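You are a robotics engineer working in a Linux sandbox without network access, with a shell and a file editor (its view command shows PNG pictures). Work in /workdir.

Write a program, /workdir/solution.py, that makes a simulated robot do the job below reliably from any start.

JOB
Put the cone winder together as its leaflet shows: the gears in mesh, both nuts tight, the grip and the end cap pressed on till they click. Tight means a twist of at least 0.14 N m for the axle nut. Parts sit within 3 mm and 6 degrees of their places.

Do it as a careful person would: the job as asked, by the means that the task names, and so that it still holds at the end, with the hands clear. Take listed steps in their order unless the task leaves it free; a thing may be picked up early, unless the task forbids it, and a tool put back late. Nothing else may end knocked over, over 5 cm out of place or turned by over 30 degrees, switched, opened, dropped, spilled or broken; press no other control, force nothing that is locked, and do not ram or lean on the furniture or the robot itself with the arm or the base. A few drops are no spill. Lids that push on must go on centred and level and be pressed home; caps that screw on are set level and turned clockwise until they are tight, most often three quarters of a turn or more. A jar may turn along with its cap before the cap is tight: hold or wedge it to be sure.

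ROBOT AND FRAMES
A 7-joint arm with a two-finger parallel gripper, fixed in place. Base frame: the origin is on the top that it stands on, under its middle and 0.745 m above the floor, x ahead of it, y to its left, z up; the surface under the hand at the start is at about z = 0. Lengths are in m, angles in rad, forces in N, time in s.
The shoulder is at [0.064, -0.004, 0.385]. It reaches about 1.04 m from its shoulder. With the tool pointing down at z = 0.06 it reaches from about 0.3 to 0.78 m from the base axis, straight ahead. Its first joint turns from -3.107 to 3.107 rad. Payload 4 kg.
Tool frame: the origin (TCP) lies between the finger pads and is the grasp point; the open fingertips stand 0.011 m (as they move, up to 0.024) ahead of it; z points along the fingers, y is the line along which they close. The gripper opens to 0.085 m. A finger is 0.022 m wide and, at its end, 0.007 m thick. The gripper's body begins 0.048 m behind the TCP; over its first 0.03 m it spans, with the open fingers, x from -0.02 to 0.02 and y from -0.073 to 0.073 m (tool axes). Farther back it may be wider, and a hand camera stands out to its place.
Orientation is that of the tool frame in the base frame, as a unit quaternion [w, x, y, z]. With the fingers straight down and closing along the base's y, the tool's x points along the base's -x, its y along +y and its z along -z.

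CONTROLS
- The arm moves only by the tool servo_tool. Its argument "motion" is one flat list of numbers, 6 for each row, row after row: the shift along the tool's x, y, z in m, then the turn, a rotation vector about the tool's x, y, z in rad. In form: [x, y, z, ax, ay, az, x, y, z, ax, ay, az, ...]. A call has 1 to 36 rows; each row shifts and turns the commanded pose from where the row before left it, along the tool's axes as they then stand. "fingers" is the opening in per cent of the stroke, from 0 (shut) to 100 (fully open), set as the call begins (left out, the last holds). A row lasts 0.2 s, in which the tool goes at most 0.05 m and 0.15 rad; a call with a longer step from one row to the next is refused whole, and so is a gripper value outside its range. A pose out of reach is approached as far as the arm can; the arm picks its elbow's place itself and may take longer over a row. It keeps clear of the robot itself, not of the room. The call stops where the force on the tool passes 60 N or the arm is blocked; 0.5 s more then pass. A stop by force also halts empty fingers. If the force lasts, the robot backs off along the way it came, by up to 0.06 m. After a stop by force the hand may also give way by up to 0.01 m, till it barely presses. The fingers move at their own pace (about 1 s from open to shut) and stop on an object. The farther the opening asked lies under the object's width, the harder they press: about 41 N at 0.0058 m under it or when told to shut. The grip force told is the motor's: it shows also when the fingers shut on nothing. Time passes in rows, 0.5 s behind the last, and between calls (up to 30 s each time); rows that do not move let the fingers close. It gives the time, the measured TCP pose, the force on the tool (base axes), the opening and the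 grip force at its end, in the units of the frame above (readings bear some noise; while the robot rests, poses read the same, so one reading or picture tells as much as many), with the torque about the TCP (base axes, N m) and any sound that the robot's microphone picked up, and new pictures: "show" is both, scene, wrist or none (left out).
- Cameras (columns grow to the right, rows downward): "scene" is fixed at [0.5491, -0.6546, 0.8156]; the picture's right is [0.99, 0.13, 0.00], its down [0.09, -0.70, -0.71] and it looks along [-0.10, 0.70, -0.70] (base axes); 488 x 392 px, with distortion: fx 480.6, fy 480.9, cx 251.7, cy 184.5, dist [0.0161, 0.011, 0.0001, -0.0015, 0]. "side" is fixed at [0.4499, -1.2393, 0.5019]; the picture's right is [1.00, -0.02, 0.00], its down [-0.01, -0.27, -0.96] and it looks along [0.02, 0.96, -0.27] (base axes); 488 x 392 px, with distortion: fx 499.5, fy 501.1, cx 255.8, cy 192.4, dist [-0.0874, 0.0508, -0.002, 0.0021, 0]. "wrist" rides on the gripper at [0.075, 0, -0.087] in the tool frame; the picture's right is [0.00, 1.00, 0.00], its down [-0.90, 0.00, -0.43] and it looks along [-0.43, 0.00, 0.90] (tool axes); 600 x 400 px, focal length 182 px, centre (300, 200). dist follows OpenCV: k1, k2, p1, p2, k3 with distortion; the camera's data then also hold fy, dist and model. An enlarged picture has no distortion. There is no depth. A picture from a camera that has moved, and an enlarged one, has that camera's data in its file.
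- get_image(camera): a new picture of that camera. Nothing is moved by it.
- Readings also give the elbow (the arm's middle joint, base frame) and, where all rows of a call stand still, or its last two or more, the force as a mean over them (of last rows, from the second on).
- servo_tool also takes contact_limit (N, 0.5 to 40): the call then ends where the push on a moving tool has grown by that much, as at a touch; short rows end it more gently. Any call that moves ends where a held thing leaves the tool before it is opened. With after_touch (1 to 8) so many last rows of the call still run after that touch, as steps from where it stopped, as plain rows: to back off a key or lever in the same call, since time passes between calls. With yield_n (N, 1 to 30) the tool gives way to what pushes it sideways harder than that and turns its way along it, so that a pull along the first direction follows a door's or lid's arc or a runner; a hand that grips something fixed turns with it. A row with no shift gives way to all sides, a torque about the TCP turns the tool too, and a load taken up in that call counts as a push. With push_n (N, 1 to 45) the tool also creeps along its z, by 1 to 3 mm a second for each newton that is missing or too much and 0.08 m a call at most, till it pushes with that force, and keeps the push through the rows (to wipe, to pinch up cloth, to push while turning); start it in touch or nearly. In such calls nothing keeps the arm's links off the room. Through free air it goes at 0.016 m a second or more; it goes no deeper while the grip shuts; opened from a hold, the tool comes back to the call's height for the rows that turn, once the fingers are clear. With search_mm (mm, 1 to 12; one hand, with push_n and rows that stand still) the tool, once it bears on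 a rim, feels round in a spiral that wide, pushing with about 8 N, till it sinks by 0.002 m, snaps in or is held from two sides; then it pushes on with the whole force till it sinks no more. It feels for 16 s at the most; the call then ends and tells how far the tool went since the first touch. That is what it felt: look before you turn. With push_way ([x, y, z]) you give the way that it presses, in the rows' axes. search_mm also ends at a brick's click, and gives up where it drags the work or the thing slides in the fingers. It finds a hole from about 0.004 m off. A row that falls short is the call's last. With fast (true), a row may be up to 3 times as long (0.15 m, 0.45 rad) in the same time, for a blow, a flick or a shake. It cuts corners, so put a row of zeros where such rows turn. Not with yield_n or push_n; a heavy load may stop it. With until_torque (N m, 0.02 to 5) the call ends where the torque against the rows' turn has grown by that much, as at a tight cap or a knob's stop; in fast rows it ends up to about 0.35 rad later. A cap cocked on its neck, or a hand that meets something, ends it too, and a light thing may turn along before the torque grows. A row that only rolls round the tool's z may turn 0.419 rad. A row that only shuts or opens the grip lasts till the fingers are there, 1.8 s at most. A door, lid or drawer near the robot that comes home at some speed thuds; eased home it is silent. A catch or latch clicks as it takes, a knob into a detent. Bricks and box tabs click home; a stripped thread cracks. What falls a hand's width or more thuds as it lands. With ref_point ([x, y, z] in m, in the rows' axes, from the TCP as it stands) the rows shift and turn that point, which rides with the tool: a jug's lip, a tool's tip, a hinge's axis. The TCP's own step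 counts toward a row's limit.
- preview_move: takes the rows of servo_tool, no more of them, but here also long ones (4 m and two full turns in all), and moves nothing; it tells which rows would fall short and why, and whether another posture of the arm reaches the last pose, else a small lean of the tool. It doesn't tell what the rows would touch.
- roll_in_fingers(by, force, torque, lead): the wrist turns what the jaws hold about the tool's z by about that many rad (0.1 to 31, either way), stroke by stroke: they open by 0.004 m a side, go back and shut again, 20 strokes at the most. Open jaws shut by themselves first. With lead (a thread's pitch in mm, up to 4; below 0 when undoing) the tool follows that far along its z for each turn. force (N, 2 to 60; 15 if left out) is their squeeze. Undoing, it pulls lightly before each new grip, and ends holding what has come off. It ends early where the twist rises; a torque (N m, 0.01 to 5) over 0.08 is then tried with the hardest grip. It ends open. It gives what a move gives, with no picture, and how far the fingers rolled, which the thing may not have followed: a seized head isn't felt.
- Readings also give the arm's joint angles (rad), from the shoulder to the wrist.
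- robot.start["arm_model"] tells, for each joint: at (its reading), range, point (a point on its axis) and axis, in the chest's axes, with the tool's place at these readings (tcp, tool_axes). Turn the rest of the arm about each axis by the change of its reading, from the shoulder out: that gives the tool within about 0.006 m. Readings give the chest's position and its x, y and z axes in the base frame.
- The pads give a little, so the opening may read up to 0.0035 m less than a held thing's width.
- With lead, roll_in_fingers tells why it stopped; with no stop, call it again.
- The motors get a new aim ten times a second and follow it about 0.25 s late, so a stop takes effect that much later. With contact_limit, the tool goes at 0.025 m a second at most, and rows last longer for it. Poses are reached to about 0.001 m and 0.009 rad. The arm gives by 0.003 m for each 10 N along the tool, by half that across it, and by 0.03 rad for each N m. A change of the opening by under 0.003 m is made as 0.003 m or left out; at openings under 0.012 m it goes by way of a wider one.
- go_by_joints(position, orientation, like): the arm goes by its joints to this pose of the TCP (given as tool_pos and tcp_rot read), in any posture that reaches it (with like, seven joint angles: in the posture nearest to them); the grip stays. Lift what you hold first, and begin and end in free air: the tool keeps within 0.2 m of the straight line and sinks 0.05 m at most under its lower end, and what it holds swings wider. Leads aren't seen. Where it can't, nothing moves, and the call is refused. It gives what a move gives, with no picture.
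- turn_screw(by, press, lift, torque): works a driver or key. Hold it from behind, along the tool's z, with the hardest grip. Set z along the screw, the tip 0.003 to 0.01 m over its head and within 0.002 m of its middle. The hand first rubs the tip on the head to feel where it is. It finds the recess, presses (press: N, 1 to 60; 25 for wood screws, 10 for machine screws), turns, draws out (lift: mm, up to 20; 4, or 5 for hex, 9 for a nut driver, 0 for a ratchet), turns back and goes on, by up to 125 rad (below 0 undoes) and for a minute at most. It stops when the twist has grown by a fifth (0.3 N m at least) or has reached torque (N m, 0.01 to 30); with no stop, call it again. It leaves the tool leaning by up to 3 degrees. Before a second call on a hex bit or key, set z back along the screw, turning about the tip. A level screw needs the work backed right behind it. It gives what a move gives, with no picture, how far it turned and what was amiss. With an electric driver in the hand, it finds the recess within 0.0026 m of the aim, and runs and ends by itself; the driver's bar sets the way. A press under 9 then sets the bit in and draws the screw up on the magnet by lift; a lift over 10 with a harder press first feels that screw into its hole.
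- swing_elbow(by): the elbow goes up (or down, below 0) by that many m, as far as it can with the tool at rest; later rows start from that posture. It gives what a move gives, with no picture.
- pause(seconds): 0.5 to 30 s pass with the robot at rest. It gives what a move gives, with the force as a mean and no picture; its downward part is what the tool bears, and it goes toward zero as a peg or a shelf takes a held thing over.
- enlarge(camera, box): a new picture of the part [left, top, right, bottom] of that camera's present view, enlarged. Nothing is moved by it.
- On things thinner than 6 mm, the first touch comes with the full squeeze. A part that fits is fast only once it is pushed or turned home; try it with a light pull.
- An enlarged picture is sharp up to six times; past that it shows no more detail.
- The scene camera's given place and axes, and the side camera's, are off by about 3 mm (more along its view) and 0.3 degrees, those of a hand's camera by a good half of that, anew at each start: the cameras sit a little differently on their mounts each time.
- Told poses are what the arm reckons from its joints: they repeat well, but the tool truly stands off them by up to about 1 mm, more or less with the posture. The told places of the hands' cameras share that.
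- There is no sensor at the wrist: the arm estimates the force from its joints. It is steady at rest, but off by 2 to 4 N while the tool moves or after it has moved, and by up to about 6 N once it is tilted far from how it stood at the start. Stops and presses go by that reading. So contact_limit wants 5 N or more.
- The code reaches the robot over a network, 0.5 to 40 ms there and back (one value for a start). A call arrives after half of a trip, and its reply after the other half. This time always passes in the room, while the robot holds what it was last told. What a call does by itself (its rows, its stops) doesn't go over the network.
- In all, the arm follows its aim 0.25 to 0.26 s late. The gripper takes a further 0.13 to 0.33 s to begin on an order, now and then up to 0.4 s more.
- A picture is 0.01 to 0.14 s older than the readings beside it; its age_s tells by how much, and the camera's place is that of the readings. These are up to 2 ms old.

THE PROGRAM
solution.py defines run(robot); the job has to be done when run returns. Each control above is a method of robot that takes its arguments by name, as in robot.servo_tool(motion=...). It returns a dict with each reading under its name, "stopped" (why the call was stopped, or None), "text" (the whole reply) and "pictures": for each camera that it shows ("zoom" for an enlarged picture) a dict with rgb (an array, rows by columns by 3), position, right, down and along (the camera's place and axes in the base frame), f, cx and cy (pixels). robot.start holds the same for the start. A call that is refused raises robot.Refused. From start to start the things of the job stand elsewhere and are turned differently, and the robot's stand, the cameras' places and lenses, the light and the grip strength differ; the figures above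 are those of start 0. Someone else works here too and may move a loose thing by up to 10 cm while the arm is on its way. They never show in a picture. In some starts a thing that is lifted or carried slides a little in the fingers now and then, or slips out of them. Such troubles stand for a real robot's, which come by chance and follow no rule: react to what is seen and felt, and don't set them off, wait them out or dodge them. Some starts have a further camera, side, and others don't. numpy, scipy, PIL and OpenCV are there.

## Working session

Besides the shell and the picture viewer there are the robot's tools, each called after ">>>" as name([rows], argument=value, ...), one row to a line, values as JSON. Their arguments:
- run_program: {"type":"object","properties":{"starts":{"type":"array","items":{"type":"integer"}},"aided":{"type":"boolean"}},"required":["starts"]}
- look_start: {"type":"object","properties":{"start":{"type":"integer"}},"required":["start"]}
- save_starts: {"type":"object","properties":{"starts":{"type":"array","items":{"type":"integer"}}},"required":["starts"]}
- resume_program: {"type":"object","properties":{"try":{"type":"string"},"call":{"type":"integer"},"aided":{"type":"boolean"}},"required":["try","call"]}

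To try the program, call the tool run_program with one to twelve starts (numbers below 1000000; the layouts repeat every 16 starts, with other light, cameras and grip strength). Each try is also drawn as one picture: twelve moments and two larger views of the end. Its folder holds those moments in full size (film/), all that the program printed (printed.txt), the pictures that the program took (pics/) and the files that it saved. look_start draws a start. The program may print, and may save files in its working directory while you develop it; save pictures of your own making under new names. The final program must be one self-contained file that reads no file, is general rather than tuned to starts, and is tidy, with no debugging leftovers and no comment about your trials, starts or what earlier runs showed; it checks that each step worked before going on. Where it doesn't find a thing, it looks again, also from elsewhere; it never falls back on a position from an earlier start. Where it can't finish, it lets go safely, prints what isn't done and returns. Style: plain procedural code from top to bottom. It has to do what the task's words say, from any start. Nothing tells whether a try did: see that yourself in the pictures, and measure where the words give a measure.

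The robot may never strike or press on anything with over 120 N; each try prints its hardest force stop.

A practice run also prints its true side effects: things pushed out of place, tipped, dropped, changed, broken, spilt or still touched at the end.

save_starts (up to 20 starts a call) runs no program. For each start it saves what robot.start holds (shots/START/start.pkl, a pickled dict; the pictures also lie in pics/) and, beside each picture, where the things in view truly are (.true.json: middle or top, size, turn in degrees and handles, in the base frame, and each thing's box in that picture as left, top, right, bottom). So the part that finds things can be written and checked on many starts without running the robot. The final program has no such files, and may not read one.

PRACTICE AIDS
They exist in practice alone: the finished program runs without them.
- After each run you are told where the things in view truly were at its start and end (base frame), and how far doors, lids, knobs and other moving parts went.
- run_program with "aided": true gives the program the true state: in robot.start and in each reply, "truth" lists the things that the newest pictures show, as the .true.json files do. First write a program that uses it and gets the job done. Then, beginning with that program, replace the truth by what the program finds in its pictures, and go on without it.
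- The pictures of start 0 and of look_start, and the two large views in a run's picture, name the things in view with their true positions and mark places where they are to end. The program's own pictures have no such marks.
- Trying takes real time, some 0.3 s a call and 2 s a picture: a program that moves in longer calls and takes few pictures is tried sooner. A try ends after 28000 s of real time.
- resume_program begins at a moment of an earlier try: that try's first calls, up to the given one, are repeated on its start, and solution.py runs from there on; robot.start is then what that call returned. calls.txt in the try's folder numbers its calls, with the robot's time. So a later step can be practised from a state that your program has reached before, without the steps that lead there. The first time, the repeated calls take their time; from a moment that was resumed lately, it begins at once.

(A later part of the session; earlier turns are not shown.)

```bash
cd /workdir; cat src/10_geometry.py src/20_kit.py src/30_match.py
```

```text
"""Puts the cone winder together as its leaflet shows.

The hand camera finds the base board and the loose parts by matching the outlines of
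their models to its pictures. Each part is then picked up, measured in the fingers and
lowered on to its pin, and every step is checked by feel and by sight.

Poses are 4 x 4 matrices in the base frame. A part's own origin is the middle of its
underside; the board's is its middle at table height, with y towards the leaflet.
"""
from types import SimpleNamespace

import cv2
import numpy as np
from numpy.linalg import inv, norm
from scipy.ndimage import binary_fill_holes
from scipy.optimize import least_squares
from scipy.spatial import Delaunay, cKDTree
from scipy.spatial.transform import Rotation

MM = 0.001
PI = np.pi

# What the program knows at present about the robot and the things on the table.
now = SimpleNamespace()


# ---------------------------------------------------------------- poses

def pose(place=(0, 0, 0), turn=(0, 0, 0)):
    T = np.eye(4)
    T[:3, :3] = cv2.Rodrigues(np.array(turn, float))[0]
    T[:3, 3] = place
    return T


def level(place=(0, 0, 0), yaw=0.0):
    return pose(place, (0, 0, yaw))


def spun(T, angle):
    return T @ level(yaw=angle)


def raised(T, height):
    return pose((0, 0, height)) @ T


def apply(T, points):
    return np.asarray(points) @ T[:3, :3].T + T[:3, 3]


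def turn_of(T):
    return Rotation.from_matrix(T[:3, :3]).as_rotvec()


def yaw_of(T):
    """The bearing of a pose's x axis, read from its y axis, which stays level in a tilt."""
    return np.arctan2(-T[0, 1], T[1, 1])


def lean_of(T):
    return np.arccos(np.clip(T[2, 2], -1, 1))


def apart(A, B):
    return norm(A[:2, 3] - B[:2, 3])


def hand_pose(place, yaw, tilt=0.0):
    """The fingers down, the camera's side towards `yaw`, tilted about the line they close along."""
    return level(place, yaw) @ pose(turn=(PI, 0, 0)) @ pose(turn=(0, tilt, 0))


def heading(angle):
    return np.array([np.cos(angle), np.sin(angle), 0.0])


def wrap(angle, period=2 * PI):
    return (angle + period / 2) % period - period / 2


# ---------------------------------------------------------------- shapes (drawn in mm)

def lathe(profile, at=(0, 0), sides=32):
    """A turned shape, as rings of points, from a list of (radius, height)."""
    a = np.arange(sides) * 2 * PI / sides
    rings = [np.c_[at[0] + r * np.cos(a), at[1] + r * np.sin(a), 0 * a + z] for r, z in profile]
    return np.array(rings) * MM


def prism(corners, foot, top):
    rim = np.array(corners, float)
    core = rim.mean(0) + (rim - rim.mean(0)) * 0.01
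    rings = ((core, foot), (rim, foot), (rim, top), (core, top))
    return np.array([np.c_[ring, np.full(len(rim), z)] for ring, z in rings]) * MM


def block(x, y, foot, top, at=(0, 0)):
    return prism(np.array([(-x, -y), (x, -y), (x, y), (-x, y)]) + at, foot, top)


def gear(teeth, top):
    pitch = 1.6 * teeth
    flank = [(pitch - 3.55, 2.4), (pitch - 0.2, 2.25), (pitch + 3.05, 0.85)]
    tooth = [(r, -half) for r, half in flank] + flank[::-1]
    angles = np.arange(teeth) * 2 * PI / teeth
    return prism([r * heading(a + half / r)[:2] for a in angles for r, half in tooth], 0, top)


def stepped_pin(at, shoulder, top):
    return lathe([(4, 18), (4, shoulder - 0.6), (3.4, shoulder), (3, shoulder),
                  (3, top - 1), (2, top), (0.1, top)], at, 24)


def solid(*shapes, spacing=1.5 * MM):
    """A model for matching: its faces, and points along its edges with the faces beside them."""
    quads, normals, edges = [], [], []
    for V in shapes:
        W = np.roll(V, -1, 1)
        Q = np.stack([V[:-1], W[:-1], W[1:], V[1:]], 2)
        N = np.cross(Q[:, :, 2] - Q[:, :, 0], Q[:, :, 3] - Q[:, :, 1])
        N /= norm(N, axis=-1, keepdims=True) + 1e-15
        quads.append(Q.reshape(-1, 4, 3))
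        normals.append(N.reshape(-1, 3))
        edges.append(np.stack([V[1:-1], W[1:-1], N[:-1], N[1:]], 2).reshape(-1, 4, 3))
        edges.append(np.stack([V[:-1], V[1:], np.roll(N, 1, 1), N], 2).reshape(-1, 4, 3))
    E = np.concatenate(edges)
    E = E[np.sum(E[:, 2] * E[:, 3], 1) < 0.99999]
    length = norm(E[:, 1] - E[:, 0], axis=1)
    count = np.maximum(1, np.round(length / spacing)).astype(int)
    share = np.concatenate([(np.arange(n) + 0.5) / n for n in count])[:, None]
    E, length, count = (np.repeat(v, count, 0) for v in (E, length, count))
    return SimpleNamespace(
        quads=np.concatenate(quads), normals=np.concatenate(normals),
        points=E[:, 0] + share * (E[:, 1] - E[:, 0]), along=(E[:, 1] - E[:, 0]) / length[:, None],
        faces=E[:, 2:], length=length / count, crease=np.sum(E[:, 2] * E[:, 3], 1) < 0.8)


def skin(*shapes, spacing=4 * MM):
    """Points spread over the surface of shapes, for measuring clearances."""
    points = []
    for V in shapes:
        W = np.roll(V, -1, 1)
        for a, b, c, d in np.stack([V[:-1], W[:-1], V[1:], W[1:]], 2).reshape(-1, 4, 3):
            u = np.linspace(0, 1, 2 + int(max(norm(b - a), norm(d - c)) / spacing))[:, None, None]
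            v = np.linspace(0, 1, 2 + int(norm(c - a) / spacing))[:, None]
            points.append(((a + (b - a) * u) * (1 - v) + (c + (d - c) * u) * v).reshape(-1, 3))
    points = np.concatenate(points)
    return points[np.unique(np.round(points / spacing), axis=0, return_index=True)[1]]


# ---------------------------------------------------------------- the kit

AXLE_1, AXLE_2, AXLE_3 = (-88, 0), (-7.4, 0), (44.2, 0)
ROLLER_PIN, DOWELS, CRANK_PIN = (112, -30), (112, 27), (-37, 0)

PINS = [stepped_pin(AXLE_1, 53.5, 64.3), stepped_pin(AXLE_2, 53.5, 64.3),
        lathe([(4, 18), (4, 65.6), (2.8, 66.8), (0.1, 66.8)], AXLE_3, 24),
        stepped_pin(ROLLER_PIN, 43.2, 51.7)]
PINS += [lathe([(3, 18), (3, 29.5), (2, 30.5), (0.1, 30.5)], np.add(DOWELS, (0, y)), 24)
         for y in (-11, 11)]
SCREWS = [lathe([(4.5, 17), (4.5, 17.6), (3.5, 18.6), (0.1, 18.6)], (x, y), 24)
          for x in (-138.2, 138.2) for y in (-48.15, 48.15)]
BOARD_MODEL = solid(*PINS, *SCREWS)
SLAB_MODEL = solid(block(150, 60, 0, 18), spacing=4 * MM)
BOARD_SKIN = skin(block(150, 60, 0, 18), *PINS)

# The leaflet leans back from its foot edge, which is its origin.
LEAFLET_LEAN = 0.471
LEAFLET_MODEL = solid(apply(pose(turn=(-LEAFLET_LEAN, 0, 0)), block(210, 0.5, 0, 297)), spacing=5 * MM)

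PIN_ON_CRANK = lathe([(4, 12), (4, 35), (3, 36), (0.1, 36)], CRANK_PIN, 24)
PIN_ON_CRANK_MODEL = solid(PIN_ON_CRANK)
GUIDE_EYE = apply(pose((0, 0, 0.0963), (0, PI / 2, 0)), lathe(
    [(7.85 + 2.67 * np.cos(a), 2.67 * np.sin(a)) for a in np.linspace(-PI, PI, 13)], sides=24))
GUIDE_HOLES = [lathe([(3.5, 16.22), (3.4, 16.22), (3.4, 15)], (0, y), 16) for y in (-11, 11)]


def kind_of(name, shapes, tint, shows, width, reach, waist, count=1, repeats=0, squeeze=7, proud=0):
    """A kind of part, of which the kit has `count`. Its tint is its colour against the table's,
    and it `shows` that share of its edges in a picture. The fingertips go down to `reach` mm above
    its underside; the pads bear at its `waist`, `width` mm apart, and close by `squeeze` mm more.
    Its outline `repeats` so often in a full turn (0: it is round). It stands `proud` of its seat
    by so many mm until it is pressed or screwed home."""
    points = skin(*shapes)
    height, radius = max(shape[..., 2].max() for shape in shapes), norm(points[:, :2], axis=1).max()
    return SimpleNamespace(
        name=name, model=solid(*shapes), skin=points, tint=np.array(tint), shows=shows,
        width=width * MM, reach=reach * MM, waist=waist * MM, count=count, repeats=repeats,
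        squeeze=squeeze * MM, proud=proud * MM, height=height, radius=radius,
        size=max(height, 2 * radius), middle=np.array([0, 0, points[:, 2].mean()]))


COLLAR = kind_of(
    "collar", [lathe([(4.25, 5), (4.25, 0), (9.2, 0), (10, 0.8), (10, 9.2), (9.2, 10), (4.25, 10), (4.25, 5)])],
    tint=(0.03, 0.01, 0.45), shows=0.82, width=20, reach=2.5, waist=5, count=3)
CRANK = kind_of(
    "crank gear", [gear(32, 12), lathe([(15, 12), (15, 24), (4.2, 24), (4.2, 12)]), PIN_ON_CRANK],
    tint=(0.1, -0.17, 0.3), shows=0.48, width=30, reach=14, waist=19, repeats=32)
IDLER = kind_of(
    "idler gear", [gear(18, 12), lathe([(12, 12), (12, 24), (4.25, 24), (4.25, 12)])],
    tint=(0.33, -0.21, -0.45), shows=0.43, width=24, reach=14, waist=12, repeats=18)
NUT = kind_of(
    "nut", [lathe([(3.2, 6), (3.2, 0), (7, 0), (7, 4.5), (11, 4.5), (11, 12.4), (10.4, 13), (3.2, 13), (3.2, 6)])],
    tint=(0.22, -0.85, -0.2), shows=0.78, width=22, reach=3.5, waist=8.5, count=2, proud=6.5)
GRIP = kind_of(
    "grip", [lathe([(4.3, 20), (4.3, 0), (8.3, 0), (8.3, 24), (11.2, 35.5), (11.2, 38), (10.4, 44),
                    (9.2, 46.7), (6.8, 48), (0.1, 48)])],
    tint=(0.96, -0.17, -0.65), shows=0.78, width=23, reach=20, waist=37, proud=1.5)
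SPINDLE = kind_of(
    "spindle", [gear(14, 14), lathe([(0.1, 15.6), (27.2, 15.6), (27.2, 19.2), (22.6, 19.2),
                                     (12.75, 94.7), (8.1, 99.2), (0.1, 99.2)])],
    tint=(0.17, -0.28, 0.05), shows=0.55, width=34.6, reach=60, waist=62, repeats=14)
ROLLER = kind_of(
    "roller", [lathe([(4.15, 12), (4.15, 0), (12.2, 0), (13, 0.8), (13, 7.2), (9.2, 9.5), (9.2, 14.5),
                      (13, 16.8), (13, 23.2), (12.2, 24), (4.15, 24), (4.15, 12)])],
    tint=(-0.34, 0.21, -0.3), shows=0.68, width=26, reach=3, waist=12)
CAP = kind_of(
    "end cap", [lathe([(3.5, 8), (3.5, 0), (9, 0), (9, 11), (8.55, 12.05), (7.5, 12.5), (0.1, 12.5)])],
    tint=(0.02, 0.02, -0.85), shows=0.8, width=18, reach=2.5, waist=6, proud=1.5)
GUIDE = kind_of(
    "yarn guide", [block(10.9, 19.8, 0, 16.2), block(6.8, 6.7, 16.2, 86.8), GUIDE_EYE, *GUIDE_HOLES],
    tint=(0.4, -0.26, -0.9), shows=0.62, width=13.6, reach=45, waist=58, repeats=2)
CONE = kind_of(
    "cone", [lathe([(21.5, 15), (23.4, 0), (25.4, 0), (10.5, 110.3), (8.4, 110.3), (10.4, 95)])],
    tint=(-0.19, -0.33, -0.4), shows=0.7, width=29, reach=80, waist=82, squeeze=3.5)
KINDS = [CRANK, CONE, SPINDLE, IDLER, GUIDE, GRIP, ROLLER, NUT, COLLAR, CAP]  # the largest first
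REVERSIBLE = (COLLAR, ROLLER)


def part_of(kind, T, merit, on_table):
    """A part at pose T. It is `on_table` if it stands there upright."""
    return SimpleNamespace(kind=kind, T=T, merit=merit, on_table=on_table, fitted=False, width=kind.width)


def lowest(part):
    return apply(part.T, part.kind.model.points)[:, 2].min()

# ---------------------------------------------------------------- matching models to pictures

def pixels(picture, points):
    seen = apply(inv(picture.T), points)
    return seen[..., :2] / np.maximum(seen[..., 2:], 1e-3) * picture.f + picture.centre


def inside(picture, uv, margin):
    return (uv > margin).all(-1) & (uv < np.array(picture.rgb.shape[1::-1]) - 1 - margin).all(-1)


def sample(image, uv):
    uv = uv.astype(np.float32)
    return cv2.remap(image, uv[..., 0], uv[..., 1], cv2.INTER_LINEAR)


def hidden(model, eye, points):
    """Which points the model hides from the eye; all in the model's own frame."""
    height = np.sum((eye - model.quads[:, 0]) * model.normals, 1)
    front = height > 0
    quads, rays = model.quads[front] - eye, points - eye
    sides = np.cross(quads, np.roll(quads, -1, 1))
    hit = rays @ model.normals[front].T + height[front] < -0.3 * MM
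    for k in range(4):
        hit &= rays @ sides[:, k].T <= 0
    return hit.any(1)


def outline(model, T, picture, covers=()):
    """The edge points of a model at pose T that a picture shows: where they are on the model
    and in the picture, their normals there, and the length in pixels that each stands for."""
    eye = picture.T[:3, 3]
    own_eye = apply(inv(T), eye)
    facing = np.einsum("ijk,ik->ij", model.faces, own_eye - model.points) > 0
    i = np.flatnonzero((facing[:, 0] != facing[:, 1]) | (facing[:, 0] & model.crease))
    i = i[inside(picture, pixels(picture, apply(T, model.points[i])), 3)]
    for cover, U in [*picture.fingers, *covers, (model, T)]:
        i = i[~hidden(cover, apply(inv(U), eye), apply(inv(U) @ T, model.points[i]))]
    points = model.points[i]
    uv = pixels(picture, apply(T, points))
    step = (pixels(picture, apply(T, points + 1e-4 * model.along[i])) - uv) * 1e4
    scale = norm(step, axis=1) + 1e-9
    return SimpleNamespace(points=points, uv=uv, weight=scale * model.length[i],
                           normal=np.c_[-step[:, 1], step[:, 0]] / scale[:, None])


def contrast(picture, uv, normal, blur):
    """How steeply the picture changes at uv (edge points by trials), across and along the edge."""
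    if blur not in picture.slopes:
        image = cv2.GaussianBlur(np.sqrt(picture.rgb.astype(np.float32) + 4), (0, 0), blur)
        picture.slopes[blur] = [cv2.Sobel(image, cv2.CV_32F, *way, scale=blur / 8)
                                for way in ((1, 0), (0, 1))]
    gx, gy = (sample(slope, uv) for slope in picture.slopes[blur])
    nx, ny = normal.T[:, :, None, None].astype(np.float32)
    return norm(gx * nx + gy * ny, axis=-1), norm(gy * nx - gx * ny, axis=-1)


def best_shift(picture, edge, reach, step=2.0, blur=1.5):
    """The best agreement (up to 1) of an outline with the picture's edges within `reach`
    pixels, and the shift that gives it."""
    if len(edge.uv) < 8:
        return 0.0, np.zeros(2)
    some = slice(None, None, len(edge.uv) // (150 if reach else 2000) + 1)
    steps = np.arange(-reach, reach + 0.1, step)
    shifts = np.stack(np.meshgrid(steps, steps), -1).reshape(-1, 2)
    across, along = contrast(picture, edge.uv[some, None] + shifts, edge.normal[some], blur)
    agreement = (across ** 2 - along ** 2) / (across ** 2 + along ** 2 + 0.12 ** 2)
    score = np.average(agreement * (0.6 + 0.4 * across / (across + 0.6)), 0, edge.weight[some])
    return score.max(), shifts[np.argmax(score)]


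def match_score(model, T, picture, covers=()):
    return best_shift(picture, outline(model, T, picture, covers), 0, blur=1.2)[0]


def nearest_edges(picture, uv, normal, reach):
    """The nearest edge along each normal, in pixels, and how far it can be trusted."""
    steps = np.arange(-reach - 0.5, reach + 0.6, 0.5)
    across, along = contrast(picture, uv[:, None] + steps[:, None] * normal[:, None], normal, 1.0)
    before, here, after = across[:, :-2], across[:, 1:-1], across[:, 2:]
    peak = (here >= before) & (here > after) & (here > 1.5 * along[:, 1:-1])
    merit = peak * here / (here + 0.25) * np.exp(-(steps[1:-1] / reach) ** 2)
    best = np.arange(len(uv)), np.argmax(merit, 1)
    a, b, c = before[best], here[best], after[best]
    offset = steps[1:-1][best[1]] + 0.25 * np.clip((a - c) / (a - 2 * b + c - 1e-9), -1, 1)
    return offset, (merit[best] > 0) * b ** 2 / (b ** 2 + 0.15 ** 2)


def fit(model, T, pictures, spread, covers=(), search=0, reaches=(5, 3, 2.5), frame=None):
    """Draws a model's pose T to the edges in the pictures. `spread` tells how far it may be off
    along and about the axes of `frame`; six more numbers do the same for the camera's mount.
    Returns the pose, its score and the correction of the mount."""
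    frame = pose(T[:3, 3]) if frame is None else frame
    spread = np.r_[spread, np.zeros(12 - len(spread))]
    free = np.eye(12)[spread > 0] * spread

    def corrected(x):
        change = x @ free
        moved = frame @ pose(change[:3], change[3:6]) @ inv(frame) @ T
        return moved, pose(change[6:9], change[9:])

    def as_seen(x):
        moved, mount = corrected(x)
        return [p.eye @ inv(p.eye @ mount) @ moved for p in pictures]

    def misfit(x):
        misses = np.concatenate([
            trust * np.sum((pixels(picture, apply(U, edge.points)) - edge.uv) * edge.normal, 1)
            for picture, U, (edge, trust) in zip(pictures, as_seen(x), found)])
        soft = np.sign(misses) * reach / 3 * np.sqrt(np.log1p((misses * 3 / reach) ** 2))
        return np.r_[soft, 2 * x]

    x = np.zeros(len(free))
    for reach in reaches:
        found = []
        for picture, U in zip(pictures, as_seen(x)):
            edge, trust = outline(model, U, picture, covers), 0.0
            if len(edge.uv) >= 8:
                if search:
                    edge.uv = edge.uv + best_shift(picture, edge, search)[1]
                offset, trust = nearest_edges(picture, edge.uv, edge.normal, reach)
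                edge.uv = edge.uv + offset[:, None] * edge.normal
            found.append((edge, np.sqrt(trust * np.minimum(edge.weight, 6) / 6)))
        x, search = least_squares(misfit, x, max_nfev=10, method="lm").x, 0
    score = np.mean([match_score(model, U, p, covers) for p, U in zip(pictures, as_seen(x))])
    moved, mount = corrected(x)
    return moved, score, mount
```

```bash
cd /workdir; cat src/40_arm.py src/50_camera.py src/60_board.py
```

```text
# ---------------------------------------------------------------- the arm

SHOULDER = np.array([0.06, 0.0, 0.385])
UPPER_ARM, FOREARM, WRIST_TO_TCP = 0.4208, 0.3143, 0.3095
FULL_GAP = 0.085
OVER_PARTS, OVER_LEAFLETS = 0.125, 0.29
HAND_SKIN = np.r_[  # the gripper's body, the camera with its bracket, and the wrist, in the tool frame
    skin(block(20, 30, -100, -48), block(28.5, 15, -100, -80, (68.5, 0)), block(12.5, 20, -100, -80, (-42.5, 0)),
         spacing=8 * MM),
    skin(block(22.5, 48, -150, -137, (52.5, 0)), lathe([(60, -300), (50, -250), (47, -200), (47, -150), (40, -100)]),
         spacing=14 * MM)]


class Slipped(Exception):
    """The held part has left the fingers."""


def tool():
    w, x, y, z = now.reading["tcp_rot"]
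    return pose(now.reading["tool_pos"], Rotation.from_quat([x, y, z, w]).as_rotvec())


def bearing_of(point):
    return np.arctan2(point[1] - SHOULDER[1], point[0] - SHOULDER[0])


def fingertip(gap):
    """How far the fingertips stand ahead of the TCP at an opening."""
    return np.sqrt(0.0571 ** 2 - (gap / 2 - 0.005) ** 2) - 0.0325


def hand_skin(gap):
    """Points on the hand and its fingers at an opening, in the tool frame."""
    tip, half = fingertip(gap), gap / 2
    rib = np.array([(0.011, half, tip), (0.011, half + 0.007, tip), (0.011, half + 0.013, tip - 0.007),
                    (0.014, half + 0.014, tip - 0.037), (0.015, half + 0.033, tip - 0.045),
                    (0.02, 0.066 + gap / 12, -0.07), (0.02, 0.06 + gap / 6, -0.09)])
    rib = np.concatenate([np.linspace(a, b, 2 + int(norm(b - a) / 0.005)) for a, b in zip(rib, rib[1:])])
    return np.concatenate([HAND_SKIN, *(rib * (x, y, 1) for x in (-1, -0.5, 0, 0.5, 1) for y in (-1, 1))])


def forward(joints):
    """The tool's pose and the arm's Jacobian at these joint angles."""
    arm = now.robot.start["arm_model"]
    T, axes = pose(now.robot.start["chest position"]), []
    for angle, point, axis in zip(np.subtract(joints, arm["at"]), arm["point"], arm["axis"]):
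        axes.append((apply(T, point), T[:3, :3] @ axis))
        T = T @ pose(point, np.multiply(axis, angle)) @ pose(np.negative(point))
    end = pose(arm["tcp"])
    end[:3, :3] = np.transpose(arm["tool_axes"])
    T = T @ end
    points, axes = np.array(axes).transpose(1, 0, 2)
    return T, np.c_[np.cross(axes, T[:3, 3] - points), axes].T


def rough_posture(T):
    """Joint angles for T with the elbow straight over the arm's line; None if it is too near or far."""
    wrist = apply(T, (0, 0, -WRIST_TO_TCP)) - SHOULDER
    span, bearing = norm(wrist), np.arctan2(wrist[1], wrist[0])
    if not 0.25 < span < 0.73:
        return None
    shoulder = np.arccos(wrist[2] / span) - np.arccos(
        (UPPER_ARM ** 2 + span ** 2 - FOREARM ** 2) / (2 * UPPER_ARM * span))
    elbow = np.arccos((span ** 2 - UPPER_ARM ** 2 - FOREARM ** 2) / (2 * UPPER_ARM * FOREARM))
    pitch = np.arctan2(T[:3, 2] @ heading(bearing), T[2, 2]) % (2 * PI)
    roll = wrap(yaw_of(T) + PI - bearing)
    return np.array([bearing, shoulder, 0, elbow, 0, pitch - shoulder - elbow, roll])


def roughly_in_reach(T):
    joints = rough_posture(T)
    return joints is not None and 0.4 < joints[3] < 2.46 and abs(joints[6]) < 2.75


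def posture(T):
    """Joint angles that reach T without flipping the wrist; None if there are none."""
    joints = rough_posture(T)
    for _ in range(0 if joints is None else 12):
        U, J = forward(joints)
        miss = np.r_[T[:3, 3] - U[:3, 3], turn_of(T @ inv(U))]
        if np.abs(miss).max() < 1e-3:
            return joints if np.all(np.abs(joints) < (3, 2.1, 1.2, 2.52, 1.5, 2, 3.03)) else None
        joints = joints + J.T @ np.linalg.solve(J @ J.T + 1e-5 * np.eye(6), miss)
    return None


def rows_for(poses):
    steps = [inv(A) @ B for A, B in zip([now.aim, *poses], poses)]
    return [float(v) for step in steps for v in (*step[:3, 3], *turn_of(step))]


def holds():
    return now.reading["gripper_force"] > 1.5 and now.reading["finger_gap"] > 0.004


def mislay(part):
    """Forgets where a part is, and notes that it has to be looked for near there."""
    now.parts = [other for other in now.parts if other is not part]
    now.mislaid.append((part.kind, apply(part.T, part.kind.middle) * (1, 1, 0)))


def note(reading):
    """Keeps the robot's newest reading, and with it the pose of the held part."""
    now.reading = reading
    now.clicked |= "snap" in str(reading.get("heard"))
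    if now.held:
        now.held.T = tool() @ now.grasp
        if not holds():
            mislay(now.held)
            now.held, now.aim = None, tool()
            raise Slipped


def servo(poses, **options):
    """Takes the tool through poses. True if it got to the last one."""
    for first in range(0, len(poses), 36):
        some = poses[first:first + 36]
        note(now.robot.servo_tool(motion=rows_for(some), **options))
        now.aim = some[-1]
        if now.reading["stopped"] or "push_n" in options or norm((tool() - now.aim)[:3, 3]) > 0.006:
            now.aim = tool()
            return False
    return True


def line_to(T, step):
    shift, turn = (T - now.aim)[:3, 3], turn_of(inv(now.aim) @ T)
    count = max(1, int(np.ceil(max(norm(shift) / step, norm(turn) / 0.12))))
    return [pose(shift * t) @ now.aim @ pose(turn=turn * t) for t in np.arange(1, count + 1) / count]


def move(T, step=0.03):
    return servo(line_to(T, step) + [T])


def feel_to(T, limit=8):
    """Goes slowly to T, or until the tool touches something. True if it got there."""
    if servo(line_to(T, 0.004) + [T], contact_limit=limit):
        return True
    now.aim[:3, :3] = T[:3, :3]
    return False


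def would_reach(*poses):
    return "every row is in reach" in now.robot.preview_move(motion=rows_for(poses))["text"]


def set_fingers(gap):
    servo([now.aim], fingers=float(np.clip(gap / FULL_GAP * 100, 0, 100)))


def hop(T, joints):
    """Goes by the joints to T, in the given posture."""
    x, y, z, w = Rotation.from_matrix(T[:3, :3]).as_quat()
    try:
        note(now.robot.go_by_joints(position=T[:3, 3].tolist(), orientation=[w, x, y, z], like=joints.tolist()))
    except now.robot.Refused:
        return move(T)
    now.aim = tool() if now.reading["stopped"] else T
    return not now.reading["stopped"]


def cells_of(points):
    """The cells that points lie in, on a map of 2 mm cells round the board."""
    return tuple(np.moveaxis(np.clip((points - now.board[:3, 3])[..., :2] / 0.002 + 300, 0, 599), -1, 0).astype(int))


def obstacles(but=None):
    """Everything known that the hand must keep clear of, as a tree of points and a map of heights."""
    parts = [apply(part.T, part.kind.skin) for part in now.parts if part is not but and part is not now.held]
    points, heights = np.concatenate([apply(now.board, BOARD_SKIN), *parts]), np.zeros((600, 600))
    np.maximum.at(heights, cells_of(points), points[:, 2])
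    return cKDTree(points), cv2.morphologyEx(heights, cv2.MORPH_CLOSE, np.ones((4, 4)))


def gaps(things, points, enough):
    """How far points are, up to `enough`, from obstacles and the leaflet, with all that lies under
    them, and from the wall behind the leaflet."""
    tree, heights = things
    x, y, z = np.moveaxis(apply(inv(now.leaflet), points), -1, 0)
    over_leaflet = np.maximum(z * np.sin(LEAFLET_LEAN) - y * np.cos(LEAFLET_LEAN), z - 0.267)
    leaflet = norm(np.maximum(0, [np.abs(x) - 0.21, over_leaflet]), axis=0)
    nearest = tree.query(points, distance_upper_bound=enough)[0]
    nearest[(points[..., 2] < heights[cells_of(points)]) & (points[..., 2] > 0)] = 0
    return np.clip(np.min([nearest, leaflet, 0.195 - y], 0), 0, enough)


def clearance(things, points, enough):
    return gaps(things, points, enough).min()


def route(start, joints, T, headroom):
    """The lowest way from over one pose to over another that is clear of everything, as poses with
    their joint angles. Where the arm can lift no higher, the way may be as tight as its start."""
    things, body = obstacles(), hand_skin(now.reading["finger_gap"])
    if now.held:
        body = np.r_[body, apply(now.grasp, now.held.kind.skin[::3])]

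    def margins(path):
        swept = np.concatenate([apply(U, body) for U, _ in path])
        return np.array([swept[:, 2].min() - headroom, clearance(things, swept, 0.02) - 0.02])

    first = start, np.array(joints)
    for height in np.arange(0.14, 0.46, 0.02):
        ends = [raised(U, max(0, height - U[2, 3])) for U in (start, T)]
        lifted, last = ((U, posture(U)) for U in ends)
        first = first if lifted[1] is None else lifted
        if last[1] is not None:
            count = 2 + int(np.max(np.abs(last[1] - first[1]) / ((0.03,) * 6 + (0.15,))))
            between = [(forward(q)[0], q) for q in np.linspace(first[1], last[1], count)[1:-1]]
            slack = 0 if first is lifted else np.clip(0.002 - margins([first]), 0, (0.1, 0.016))
            if np.all(margins([first, *between, last]) + slack >= 0):
                return [first, *between, last]
    return None


def follow(path, T):
    """Goes up, along a route and down to T. True if it got there."""
    if path[0][0][2, 3] > now.aim[2, 3] and not move(path[0][0]):
        return False
    return all(hop(*stop) for stop in [*path[25:-5:25], path[-1]]) and move(T)


def travel(T, headroom=OVER_PARTS):
    """Takes the tool to T, if need be by way of an easy posture over the board. True if it got there."""
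    path = route(now.aim, now.reading["joint angles"], T, headroom)
    if path:
        return follow(path, T)
    via = hand_pose(now.board[:3, 3] + (0, 0, 0.25), bearing_of(now.board[:3, 3]))
    there = route(now.aim, now.reading["joint angles"], via, OVER_PARTS)
    onward = there and route(via, there[-1][1], T, headroom)
    return bool(onward) and follow(there, via) and follow(onward, T)

# ---------------------------------------------------------------- the cameras

def picture_from(shot):
    T = pose(shot["position"])
    T[:3, :3] = np.transpose([shot["right"], shot["down"], shot["along"]])
    return SimpleNamespace(T=T, f=shot["f"], centre=np.array([shot["cx"], shot["cy"]]) - 0.5,
                           rgb=shot["rgb"], slopes={}, fingers=[])


def snap(point, span):
    """An enlarged picture from the hand camera that shows `span` m around a point."""
    whole, hand = picture_from(now.robot.start["pictures"]["wrist"]), tool()
    whole.T = hand @ now.mount
    size = np.array(whole.rgb.shape[1::-1])
    half = size / 2 * np.clip(span / norm(point - whole.T[:3, 3]) * whole.f / size[1], 1 / 6, 1)
    middle = np.clip(pixels(whole, point), half, size - half)
    reply = now.robot.enlarge(camera="wrist", box=[*map(float, np.r_[middle - half, middle + half])])
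    picture = picture_from(reply["pictures"]["zoom"])
    picture.T[:3, 3] -= now.camera_error[:3, 3]
    picture.T[:3, :3] = now.camera_error[:3, :3].T @ picture.T[:3, :3]
    picture.eye = whole.T @ now.mount_error
    picture.T = picture.eye @ inv(whole.T) @ picture.T
    gap = now.reading["finger_gap"] / MM
    tip = fingertip(gap * MM) / MM
    blocks = [block(12.5, 9, tip - 60, tip + 1.2, (0, side * (gap / 2 + 8.2))) for side in (-1, 1)]
    picture.hand, picture.fingers = hand, [(solid(*blocks, spacing=1), hand)]
    return picture


def close_up(part):
    kind = part.kind
    return snap(apply(part.T, kind.middle), max(2 * kind.radius, 0.6 * kind.height) + 0.028)


def ground(centre, half, step, height=0.0):
    """A square grid of points at one height, rows along y."""
    marks = np.arange(-half, half, step)
    x, y = np.meshgrid(centre[0] + marks, centre[1] + marks)
    return np.stack([x, y, 0 * x + height], -1)


def in_view(picture, points):
    """Which points lie in the picture and, for the hand camera, ahead of the fingers."""
    seen = inside(picture, pixels(picture, points), 1)
    if picture.fingers:
        rays = (points - picture.eye[:3, 3]) @ picture.hand[:3, :3]
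        seen &= rays[..., 0] > -0.55 * rays[..., 2]
    return seen


def look_down(point, height=0.32, turn=0.0):
    """Takes the hand camera over a point; for a near or far one the hand leans towards it."""
    bearing, distance = bearing_of(point), norm((point - SHOULDER)[:2])
    tilt = np.clip(2 * (distance - np.clip(distance, 0.28, 0.62)), -0.35, 0.4) * np.cos(turn)
    reach = np.clip(distance - 0.04 * np.cos(turn) - 0.2 * tilt, 0.26, 0.62 + 0.2 * abs(tilt))
    place = SHOULDER * (1, 1, 0) + reach * heading(bearing) + (0, 0, height)
    return travel(hand_pose(place, bearing + turn, tilt), OVER_LEAFLETS)


# ---------------------------------------------------------------- finding the board

def board_guesses(picture, centre, half, step):
    """Where a picture shows an evenly warm-coloured slab of the board's size, best first."""
    points = ground(centre, half, step, 0.018)
    seen = in_view(picture, points)
    rgb = sample(picture.rgb, pixels(picture, points) * seen[..., None]).astype(np.float32) + 6
    warmth = np.clip(np.log(rgb[..., 0] ** 2 / rgb[..., 1] / rgb[..., 2]), 0, 1.5)
    warmth = np.where(seen, warmth, 0.5).astype(np.float32)
    patch, scores = ground((0, 0), 0.19, step), []
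    yaws = np.radians(np.arange(0, 180, 3))
    for yaw in yaws:
        x, y, _ = np.abs(apply(level(yaw=-yaw), patch)).transpose(2, 0, 1)
        slab = (x < 0.15) & (y < 0.06)
        rim = (x < 0.175) & (y < 0.085) & ~slab
        mean, square, around = (cv2.filter2D(image, -1, np.float32(mask / mask.sum()))
                                for image, mask in ((warmth, slab), (warmth ** 2, slab), (warmth, rim)))
        scores.append(mean - around - np.sqrt(np.abs(square - mean ** 2)))
    best, yaw, guesses = np.max(scores, 0), yaws[np.argmax(scores, 0)], []
    while len(guesses) < 2 and best.max() > 0.1:
        cell = np.unravel_index(np.argmax(best), best.shape)
        guesses.append(level(points[cell] * (1, 1, 0), yaw[cell]))
        best[norm(points - points[cell], axis=-1) < 0.15] = 0
    return guesses


def measure_board(guess):
    """Pictures the board's pins with the hand turned four ways. That gives the board's pose and
    the errors of the hand camera's told place. None if it is not the board."""
    centre = guess[:3, 3]
    now.camera_error = now.mount_error = pose()
    if not look_down(centre):
        return None
    guess = board_guesses(snap(centre, 0.45), centre, 0.25, 0.002)
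    if not guess:
        return None
    board, hands, told, pictures = guess[0], [], [], []
    for turn, height in zip((np.arange(4) - 1.5) * PI / 2, (0.2, 0.125, 0.2, 0.125)):
        if not travel(hand_pose(raised(board, height)[:3, 3], bearing_of(board[:3, 3]) + turn)):
            return None
        hands.append(tool())
        told.append(picture_from(now.robot.get_image(camera="wrist")["pictures"]["wrist"]).T)
        pictures += [snap(apply(board, (x, 0, 0.035)), 0.13) for x in (-0.08, 0.08)]

    def average(poses):
        turn = Rotation.from_matrix([T[:3, :3] for T in poses]).mean().as_rotvec()
        return pose(np.mean([T[:3, 3] for T in poses], 0), turn)

    now.mount = average([inv(hand) @ camera for hand, camera in zip(hands, told)])
    error = average([camera @ inv(hand @ now.mount) for hand, camera in zip(hands, told)])
    error[:3, 3] = np.mean([(camera - hand @ now.mount)[:3, 3] for hand, camera in zip(hands, told)], 0)
    for picture in pictures:
        picture.T[:3, 3] -= error[:3, 3]
        picture.T[:3, :3] = error[:3, :3].T @ picture.T[:3, :3]
    spread = [0.01, 0.01, 0, 0, 0, 0.05]
    board = max((fit(BOARD_MODEL, spun(board, yaw), pictures, spread, search=40, reaches=(6,))
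                 for yaw in (0, PI)), key=lambda found: found[1])[0]
    board = fit(BOARD_MODEL, board, pictures, spread, search=16, reaches=(6,))[0]
    board, score, mount_error = fit(BOARD_MODEL, board, pictures, spread + [0.002] * 3 + [0.003] * 3,
                                    search=16, reaches=(6, 4, 3, 2.5))
    if score < 0.35:
        return None
    now.camera_error, now.mount_error = error, mount_error
    return board


def find_board():
    """Looks for the board in the scene camera's picture, then with the hand camera all round."""
    size = now.robot.start["pictures"]["scene"]["rgb"].shape
    for bearing in (None, 0.0, -0.9, 0.9, -1.8, 1.8):
        if bearing is None:
            reply = now.robot.enlarge(camera="scene", box=[0, 0, size[1], size[0]])
            picture = picture_from(reply["pictures"]["zoom"])
        elif look_down(SHOULDER + 0.42 * heading(bearing), 0.42):
            picture = snap(tool()[:3, 3] * (1, 1, 0), 2.0)
        else:
            continue
        for guess in board_guesses(picture, SHOULDER, 0.9, 0.005):
            if 0.3 < norm((guess[:3, 3] - SHOULDER)[:2]) < 0.72:
                board = measure_board(guess)
                if board is not None:
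                    return board
    raise RuntimeError("the base board was not found")
```

```bash
cd /workdir; cat src/70_find.py src/75_search.py
```

```text
# ---------------------------------------------------------------- finding the parts

LOOKOUTS = [(-0.22, -0.2), (0, -0.2), (0.22, -0.2), (0.22, 0.1), (0, 0.05), (-0.22, 0.1)]
CELL = 0.005


def tints(rgb):
    """Red over green, blue over green and brightness, as logarithms."""
    red, green, blue = np.moveaxis(np.log(rgb.astype(np.float32) + 8), -1, 0)
    return np.stack([red - green, blue - green, (red + green + blue) / 3], -1)


def table_tint(picture):
    """The colour of the table round the board."""
    points = ground(now.board[:3, 3], 0.25, 0.005)
    x, y, _ = np.abs(apply(inv(now.board), points)).transpose(2, 0, 1)
    beside = in_view(picture, points) & (x < 0.2) & (y > 0.07) & (y < 0.14)
    return np.median(sample(tints(picture.rgb), pixels(picture, points))[beside], 0)


def scale_of(picture):
    """Pixels to the metre at the table."""
    return picture.f * -picture.T[2, 2] / picture.T[2, 3]


def against_table(picture):
    """The picture's tints less those of the table around each pixel."""
    tint = tints(cv2.GaussianBlur(picture.rgb, (0, 0), 0.8)) - now.table
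    bare = ((norm(tint[..., :2], axis=-1) < 0.07) + 0.005) * usable_pixels(picture, [(SLAB_MODEL, now.board)])
    if bare.mean() > 0.1:
        tint[..., 2] -= np.median(tint[bare > 1, 2])
    light, weight = (cv2.GaussianBlur(np.float32(image), (0, 0), 0.02 * scale_of(picture))
                     for image in (tint[..., 2] * bare, bare))
    tint[..., 2] -= light / np.maximum(weight, 0.002)
    return tint


def likeness(kind, tint):
    """How much each pixel looks like a kind of part, from 0 to 1."""
    hue, brightness = kind.tint[:2], kind.tint[2]
    depth = norm(hue)
    if depth < 0.1:
        plain = np.exp(-0.5 * (norm(tint[..., :2] - hue, axis=-1) / 0.08) ** 2)
        return plain * np.clip(2 * tint[..., 2] / brightness - 0.4, 0, 1)
    along, across = tint[..., :2] @ hue / depth, tint[..., :2] @ (-hue[1], hue[0]) / depth
    return np.exp(-0.5 * ((np.log(np.maximum(along / depth, 0.01)) / 0.5) ** 2
                          + (across / (0.03 + 0.15 * depth)) ** 2
                          + ((tint[..., 2] - brightness) / (0.5 + depth)) ** 2))


def silhouette(model, T, picture):
    mask = np.zeros(picture.rgb.shape[:2], np.uint8)
    for quad in np.round(np.clip(pixels(picture, apply(T, model.quads)), -9e3, 9e3)).astype(np.int32):
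        cv2.fillConvexPoly(mask, quad, 1)
    return mask > 0


def cast(picture, uv, height):
    """The points at a height that pixels look at."""
    rays = np.concatenate([(uv - picture.centre) / picture.f, 1 + 0 * uv[..., :1]], -1) @ picture.T[:3, :3].T
    return picture.T[:3, 3] + rays * (height - picture.T[2, 3]) / np.minimum(rays[..., 2:], -1e-3)


def best_of(model, poses, picture, search, covers=()):
    """Of several poses, the one whose outline matches best, shifted level to its match."""
    score, shift, T = max(((*best_shift(picture, outline(model, T, picture, covers), search), T)
                           for T in poses), key=lambda found: found[0])
    middle = apply(T, model.points.mean(0))
    return pose(cast(picture, pixels(picture, middle) + shift, middle[2]) - middle) @ T, score


def spins(kind, T):
    """A pose turned about the part's axis in steps, over one repeat of its outline."""
    if not kind.repeats:
        return [T]
    steps = 18 if kind is GUIDE else 8
    return [spun(T, a * 2 * PI / kind.repeats) for a in np.arange(steps) / steps - 0.5]


def of_kind(kind):
    return [part for part in now.parts if part.kind is kind]


def loose_parts(kind):
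    return [part for part in of_kind(kind) if not part.fitted]


def covers_of(parts):
    return [(part.kind.model, part.T) for part in parts]


def near_covers(point, but=None):
    return covers_of(part for part in now.parts if part is not but and norm(part.T[:3, 3] - point) < 0.15)


def usable_pixels(picture, covers):
    """Where a picture shows the kit's end of the table, not hidden by the fingers, the leaflet or a cover."""
    rows, columns = np.indices(picture.rgb.shape[:2])
    points = cast(picture, np.stack([columns, rows], -1), 0)
    usable = in_view(picture, points) & (np.abs(apply(inv(now.board), points)).max(-1) < 0.44)
    for model, T in [(LEAFLET_MODEL, now.leaflet), *covers]:
        usable &= ~binary_fill_holes(silhouette(model, T, picture))
    return usable


def grown(mask, by):
    return cv2.dilate(np.uint8(mask), np.ones((2 * int(by) + 1,) * 2)) > 0


def patches(alike, size, count):
    """The middles of patches of about `size` pixels' radius that stand out in a likeness, best first."""
    blobs = cv2.GaussianBlur(alike, (0, 0), 0.5 * size) - cv2.GaussianBlur(alike, (0, 0), 1.5 * size)
    found = []
    while len(found) < count and blobs.max() > 0.08:
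        row, column = np.unravel_index(np.argmax(blobs), blobs.shape)
        cv2.circle(blobs, (int(column), int(row)), int(2 * size), 0, -1)
        found.append(np.array([column, row]))
    return found


def patch_size(kind, picture):
    return scale_of(picture) * max(kind.radius, 0.2 * kind.height)


def colour_match(kind, T, picture, alike):
    """How much better the part's colour fills its silhouette than the rim round it."""
    shape = silhouette(kind.model, T, picture)
    rim = grown(shape, 0.004 * scale_of(picture)) & ~shape
    return alike[shape].mean() - alike[rim].mean() if shape.any() and rim.any() else 0.0


def sightings(kind, picture, tint, usable):
    """Where a picture shows parts of one kind standing on the table, each with a merit near 1 or more."""
    alike, size, found = np.float32(likeness(kind, tint) * usable), patch_size(kind, picture), []
    for uv in patches(alike, size, 10):
        places = [cast(picture, uv, z) * (1, 1, 0) for z in np.arange(0.5 * kind.height, 0, -0.04)]
        poses = [T for place in places for T in spins(kind, level(place))]
        T, score = best_of(kind.model, poses, picture, 2 * int(0.4 * size + 2))
        if score < 0.35 * kind.shows:
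            continue
        T = best_of(kind.model, spins(kind, T), picture, 6)[0]
        spread = [0.005, 0.005, 0, 0, 0, 0.1 * (kind.repeats > 0)]
        T, score, _ = fit(kind.model, T, [picture], spread, reaches=(4, 3, 2.5))
        if in_view(picture, apply(T, kind.skin)).mean() < 0.8:
            continue
        merit = score / kind.shows + 0.6 * colour_match(kind, T, picture, alike)
        if merit > 0.92 and usable[silhouette(kind.model, T, picture)].mean() > 0.5:
            found.append(part_of(kind, T, merit, on_table=True))
    return sorted(found, key=lambda part: -part.merit)


def is_gone(part, picture, usable):
    """Whether the picture has a clear view of a part's place, and the part isn't there."""
    kind = part.kind
    if not in_view(picture, apply(part.T, kind.skin)).all():
        return False
    if usable[silhouette(kind.model, part.T, picture)].mean() < 0.8:
        return False
    score = best_shift(picture, outline(kind.model, part.T, picture), 0.002 * scale_of(picture), 1)[0]
    return score < 0.55 * kind.shows


def take_stock(picture):
    """Brings the list of parts that stand on the table, and the map of other clutter, up to date."""
    tint = against_table(picture)
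    standing = [part for part in now.parts if part.on_table]
    now.parts = [part for part in now.parts if not part.on_table]
    usable = usable_pixels(picture, [(SLAB_MODEL, now.board), *covers_of(now.parts)])
    for kind in KINDS:
        seen = sightings(kind, picture, tint, usable)
        for part in seen + [part for part in standing if part.kind is kind]:
            if any(apart(part.T, other.T) < kind.radius for other in now.parts if other is not now.held):
                continue
            if not any(part is new for new in seen) and is_gone(part, picture, usable):
                mislay(part)
            else:
                now.parts.append(part)
        for part in of_kind(kind):
            usable &= ~binary_fill_holes(silhouette(kind.model, part.T, picture))

    seen = in_view(picture, now.ground)
    uv = np.round(pixels(picture, now.ground[seen])).astype(int)
    coloured = norm(cv2.blur(tint, (3, 3))[..., :2], axis=-1) > 0.1
    now.clutter[seen] = (coloured & ~grown(~usable, 0.006 * scale_of(picture)))[uv[:, 1], uv[:, 0]]


def measure_leaflet(pictures):
    """The leaflet's pose. Its printed frame looks like its edge, so several places are tried."""
    T = fit(LEAFLET_MODEL, now.leaflet, pictures, [0.02, 0.02, 0, 0, 0, 0.05], search=20, reaches=(6, 4, 3))[0]
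    fits = (fit(LEAFLET_MODEL, T @ pose((x, 0, 0)), pictures, [0.01, 0.005, 0, 0, 0, 0.02], reaches=(5, 3))
            for x in np.linspace(-0.016, 0.016, 5))
    return max(fits, key=lambda found: found[1])[0]


def survey():
    """Looks over the table round the board, for the leaflet and the loose parts."""
    now.leaflet, pictures = now.board @ pose((0, 0.148, 0)), []
    for x, y in LOOKOUTS:
        point = apply(now.board, (x, y, 0))
        look_down(point)
        pictures.append(snap(point, 0.42))
    now.table = table_tint(pictures[-2])
    now.leaflet = measure_leaflet(pictures[-3:])
    now.ground = ground(now.board[:3, 3], 0.5, CELL)
    now.clutter = np.zeros(now.ground.shape[:2], bool)
    for picture in pictures:
        take_stock(picture)
    now.foreign = cKDTree(np.r_[now.ground[now.clutter], [(0, 0, 0)]])
    # The table's edges aren't known, but what lies between things that stand on it is table too.
    things = [apply(now.board, BOARD_SKIN), *(apply(part.T, part.kind.skin) for part in now.parts)]
    now.tabletop = Delaunay(np.concatenate(things)[::7, :2]).find_simplex(now.ground[..., :2]) >= 0


# ---------------------------------------------------------------- searching for moved and fallen parts

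FLOORS = np.array([0, 18, 40]) * MM  # the table, the board and the face of a fitted gear
LEANS = ((0.2, 8), (0.45, 12), (0.8, 16), (1.2, 24), (1.57, 36), (1.75, 36), (2.2, 16), (2.7, 8))


def stray_colour(kind, picture):
    """Above 0 where a pixel looks like a kind of part, below 0 where it doesn't, and 0 where a known
    part is. Small parts may lie on the fitted crank gear."""
    known = [part for part in now.parts if not (part.fitted and part.kind is CRANK and kind.size < 0.05)]
    return np.float32((likeness(kind, against_table(picture)) - 0.25) * usable_pixels(picture, covers_of(known)))


def stray_patches(kind, picture):
    """Where a picture shows patches of a part's colour that do not belong to the neighbouring kits."""
    found = patches(1.3 * np.maximum(stray_colour(kind, picture), 0), patch_size(kind, picture), 6)
    places = [cast(picture, uv, min(kind.radius, 0.02)) for uv in found]
    return [place for place in places
            if now.foreign.query_ball_point(place * (1, 1, 0), 0.012, return_length=True) < 6]


def crossing(eyes, points):
    """The point nearest to the lines from each eye through its point."""
    rays = [(point - eye) / norm(point - eye) for eye, point in zip(eyes, points)]
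    across = [np.eye(3) - np.outer(ray, ray) for ray in rays]
    return np.linalg.lstsq(sum(across), sum(A @ eye for A, eye in zip(across, eyes)), rcond=None)[0]


def attitudes(kind, middle, leans, rolls):
    """Poses round a part's middle that lean by each angle in so many directions."""
    return [spun(level(middle, bearing) @ pose(turn=(0, lean, 0)) @ pose(-kind.middle), roll)
            for lean, count in leans for bearing in np.arange(count) * 2 * PI / count
            for roll in np.arange(0, PI, PI / rolls if kind is GUIDE else PI)]


def spectrum_of(picture, colour):
    """A picture's edges and a map of colour, both at a third of their size and Fourier transformed."""
    small = cv2.GaussianBlur(np.sqrt(picture.rgb.astype(np.float32) + 4), (0, 0), 2.5)[1::3, 1::3]
    gy, gx = np.gradient(small, axis=(0, 1))
    edges = np.sum((gx + 1j * gy) ** 2, -1) / (np.sum(gx ** 2 + gy ** 2, -1) + 0.15 ** 2)
    return np.fft.fft2([edges, 0.9 * colour[1::3, 1::3]])


def likeliest_place(kind, T, pictures, spectra, heights):
    """Shifts a pose, resting at one of the heights, to where the pictures agree best with the part's
    outline and colour. Gives that agreement and the pose."""
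    middle, step = apply(T, kind.middle), 2.5 / scale_of(pictures[0])
    rest = middle[2] - apply(T, kind.skin)[:, 2].min()
    places = np.reshape([ground(middle, 0.4 * kind.size + 0.005, step, rest + z) for z in heights], (-1, 3))
    total = np.zeros(len(places))
    for picture, spectrum in zip(pictures, spectra):
        edge, stamp = outline(kind.model, T, picture), np.zeros_like(spectrum)
        np.add.at(stamp[0], tuple(np.int32(edge.uv.T[::-1] / 3)), edge.weight * (edge.normal @ (1, 1j)) ** 2)
        stamp[1] = silhouette(kind.model, T, picture)[1::3, 1::3]
        scores = np.fft.ifft2(np.sum(spectrum * np.conj(np.fft.fft2(stamp)), 0)).real
        across, down = np.int32(np.round((pixels(picture, places) - pixels(picture, middle)) / 3)).T
        total += scores[down % scores.shape[0], across % scores.shape[1]] - 0.15 * edge.weight.sum()
    return total.max(), pose(places[np.argmax(total)] - middle) @ T


def by_crank_pin(T, picture):
    """Turns the crank gear's pose by whole teeth till its pin, bare or with the grip on it, is where
    the picture shows it."""
    def score(U):
        edges = (outline(PIN_ON_CRANK_MODEL, U, picture),
                 outline(GRIP.model, U @ pose(np.r_[CRANK_PIN, 12.5] * MM), picture))
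        return max(best_shift(picture, edge, 2, 1, 1.2)[0] for edge in edges)

    return max((spun(T, tooth * PI / 16) for tooth in range(32)), key=score)


def how_it_lies(kind, pictures, middle):
    """The pose of a part that two pictures show near `middle`, and its merit. A part that stands
    straight on a floor is the likelier."""
    covers = [(BOARD_MODEL, now.board), (SLAB_MODEL, now.board), *near_covers(middle)]
    colours = [stray_colour(kind, picture) for picture in pictures]
    spectra = [spectrum_of(*view) for view in zip(pictures, colours)]

    def likeliest(poses, heights, count):
        placed = [likeliest_place(kind, T, pictures, spectra, heights) for T in poses]
        return [T for _, T in sorted(placed, key=lambda found: -found[0])[:count]]

    def refined(T, spread, favour):
        if kind.repeats > 2:
            T = max(spins(kind, T), key=lambda U: sum(best_shift(p, outline(kind.model, U, p), 4)[0]
                                                      for p in pictures))
        T, score, _ = fit(kind.model, T, pictures, [0.01, 0.01, *spread, 0.15 * (kind.repeats > 0)],
                          covers, 6, (7, 5, 3), T @ pose(kind.middle))
        evidence, merit = 0.0, score / kind.shows
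        for picture, colour in zip(pictures, colours):
            evidence += (score - 0.15) * outline(kind.model, T, picture, covers).weight.sum()
            evidence += 0.1 * colour[silhouette(kind.model, T, picture)].sum()
            merit += 0.3 * colour_match(kind, T, picture, colour)
        return favour * evidence, merit, T

    straight, heights = attitudes(kind, middle, ((0, 1), (PI, 1)), 12), np.arange(0, 0.045, 0.003)
    leaning = likeliest(straight + attitudes(kind, middle, LEANS, 4), heights, 24)
    found = [refined(T, (0.01, 0.15, 0.15), 1.0) for T in likeliest(leaning, heights, 8)]
    found += [refined(T, (0.0007, 0, 0), 1.1) for floor in FLOORS
              for T in likeliest(likeliest(straight, [floor], 6), [floor], 2)]
    _, merit, T = max(found, key=lambda choice: choice[0])
    return (by_crank_pin(T, pictures[0]) if kind is CRANK else T), merit


def behind_leaflet(picture, place):
    eye, place = apply(inv(now.leaflet), [picture.T[:3, 3], place])
    return place[1] > 0 and hidden(LEAFLET_MODEL, eye, place + [(-0.008, 0, 0), (0.008, 0, 0)]).any()


def inspect(kind, place):
    """Looks at a patch of a part's colour from two sides. If it is such a part, it is listed."""
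    pictures, points = [], []
    for turn in (-1.3, 1.3, 0, 2.4, -2.4):
        if len(pictures) < 2 and look_down(place + 0.06 * heading(bearing_of(place) + turn), turn=turn):
            picture = snap(place, kind.size + 0.14)
            point = min(stray_patches(kind, picture), key=lambda point: norm(point - place), default=None)
            if point is not None and norm(point - place) < 0.06 and not behind_leaflet(picture, place):
                points.append(point)
                pictures.append(snap(point, 2.6 * kind.size))
    if len(pictures) < 2:
        return
    middle = crossing([picture.T[:3, 3] for picture in pictures], points)
    if not -0.02 < middle[2] < 0.15:
        return
    part = part_of(kind, *how_it_lies(kind, pictures, middle), on_table=False)
    if part.merit < 0.85 or lowest(part) < -0.005:
        return
    if kind in REVERSIBLE and lean_of(part.T) > 2.4:
        part.T = part.T @ pose((0, 0, kind.height), (PI, 0, 0))
    if lean_of(part.T) < 0.08:
        part.T = level(apply(part.T, kind.middle) - kind.middle, yaw_of(part.T))
    floor = FLOORS[np.argmin(np.abs(FLOORS - lowest(part)))]
    if abs(floor - lowest(part)) < 0.003 or lowest(part) < 0:
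        part.T = raised(part.T, floor - lowest(part))
    if has_fallen(part):
        around_waist = kind.skin[np.abs(kind.skin[:, 2] - kind.waist) < 0.012]
        part.width = 2 * norm(around_waist[:, :2], axis=1).max()
    part.merit += 1  # a stray part may be in the way, so it is taken before the others
    now.parts.append(part)


def search(kind, points, wanted):
    """Looks from over one point after another, until so many parts of a kind are known."""
    for point in points:
        if len(of_kind(kind)) < wanted and look_down(point):
            picture = snap(point, 0.36)
            for place in stray_patches(kind, picture)[:3]:
                if len(of_kind(kind)) < wanted:
                    inspect(kind, place)
            take_stock(picture)


def find(kind):
    """The likeliest loose part of a kind. Parts that have gone astray are first looked for round
    where they were last; if none of the kind is known, the whole table is searched."""
    for _ in range(len(now.mislaid)):
        lost, place = now.mislaid.pop()
        search(lost, [place] + [place + 0.13 * heading(a * 2 * PI / 5) for a in range(5)], lost.count)
    grid = [apply(now.board, (x, y, 0)) for y in (0, -0.17, 0.2, -0.34) for x in (-0.11, 0.11, 0.32, -0.32)]
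    search(kind, grid, len(of_kind(kind)) - len(loose_parts(kind)) + 1)
    if not loose_parts(kind):
        raise RuntimeError(f"the {kind.name} was not found")
    return max(loose_parts(kind), key=lambda part: part.merit)
```

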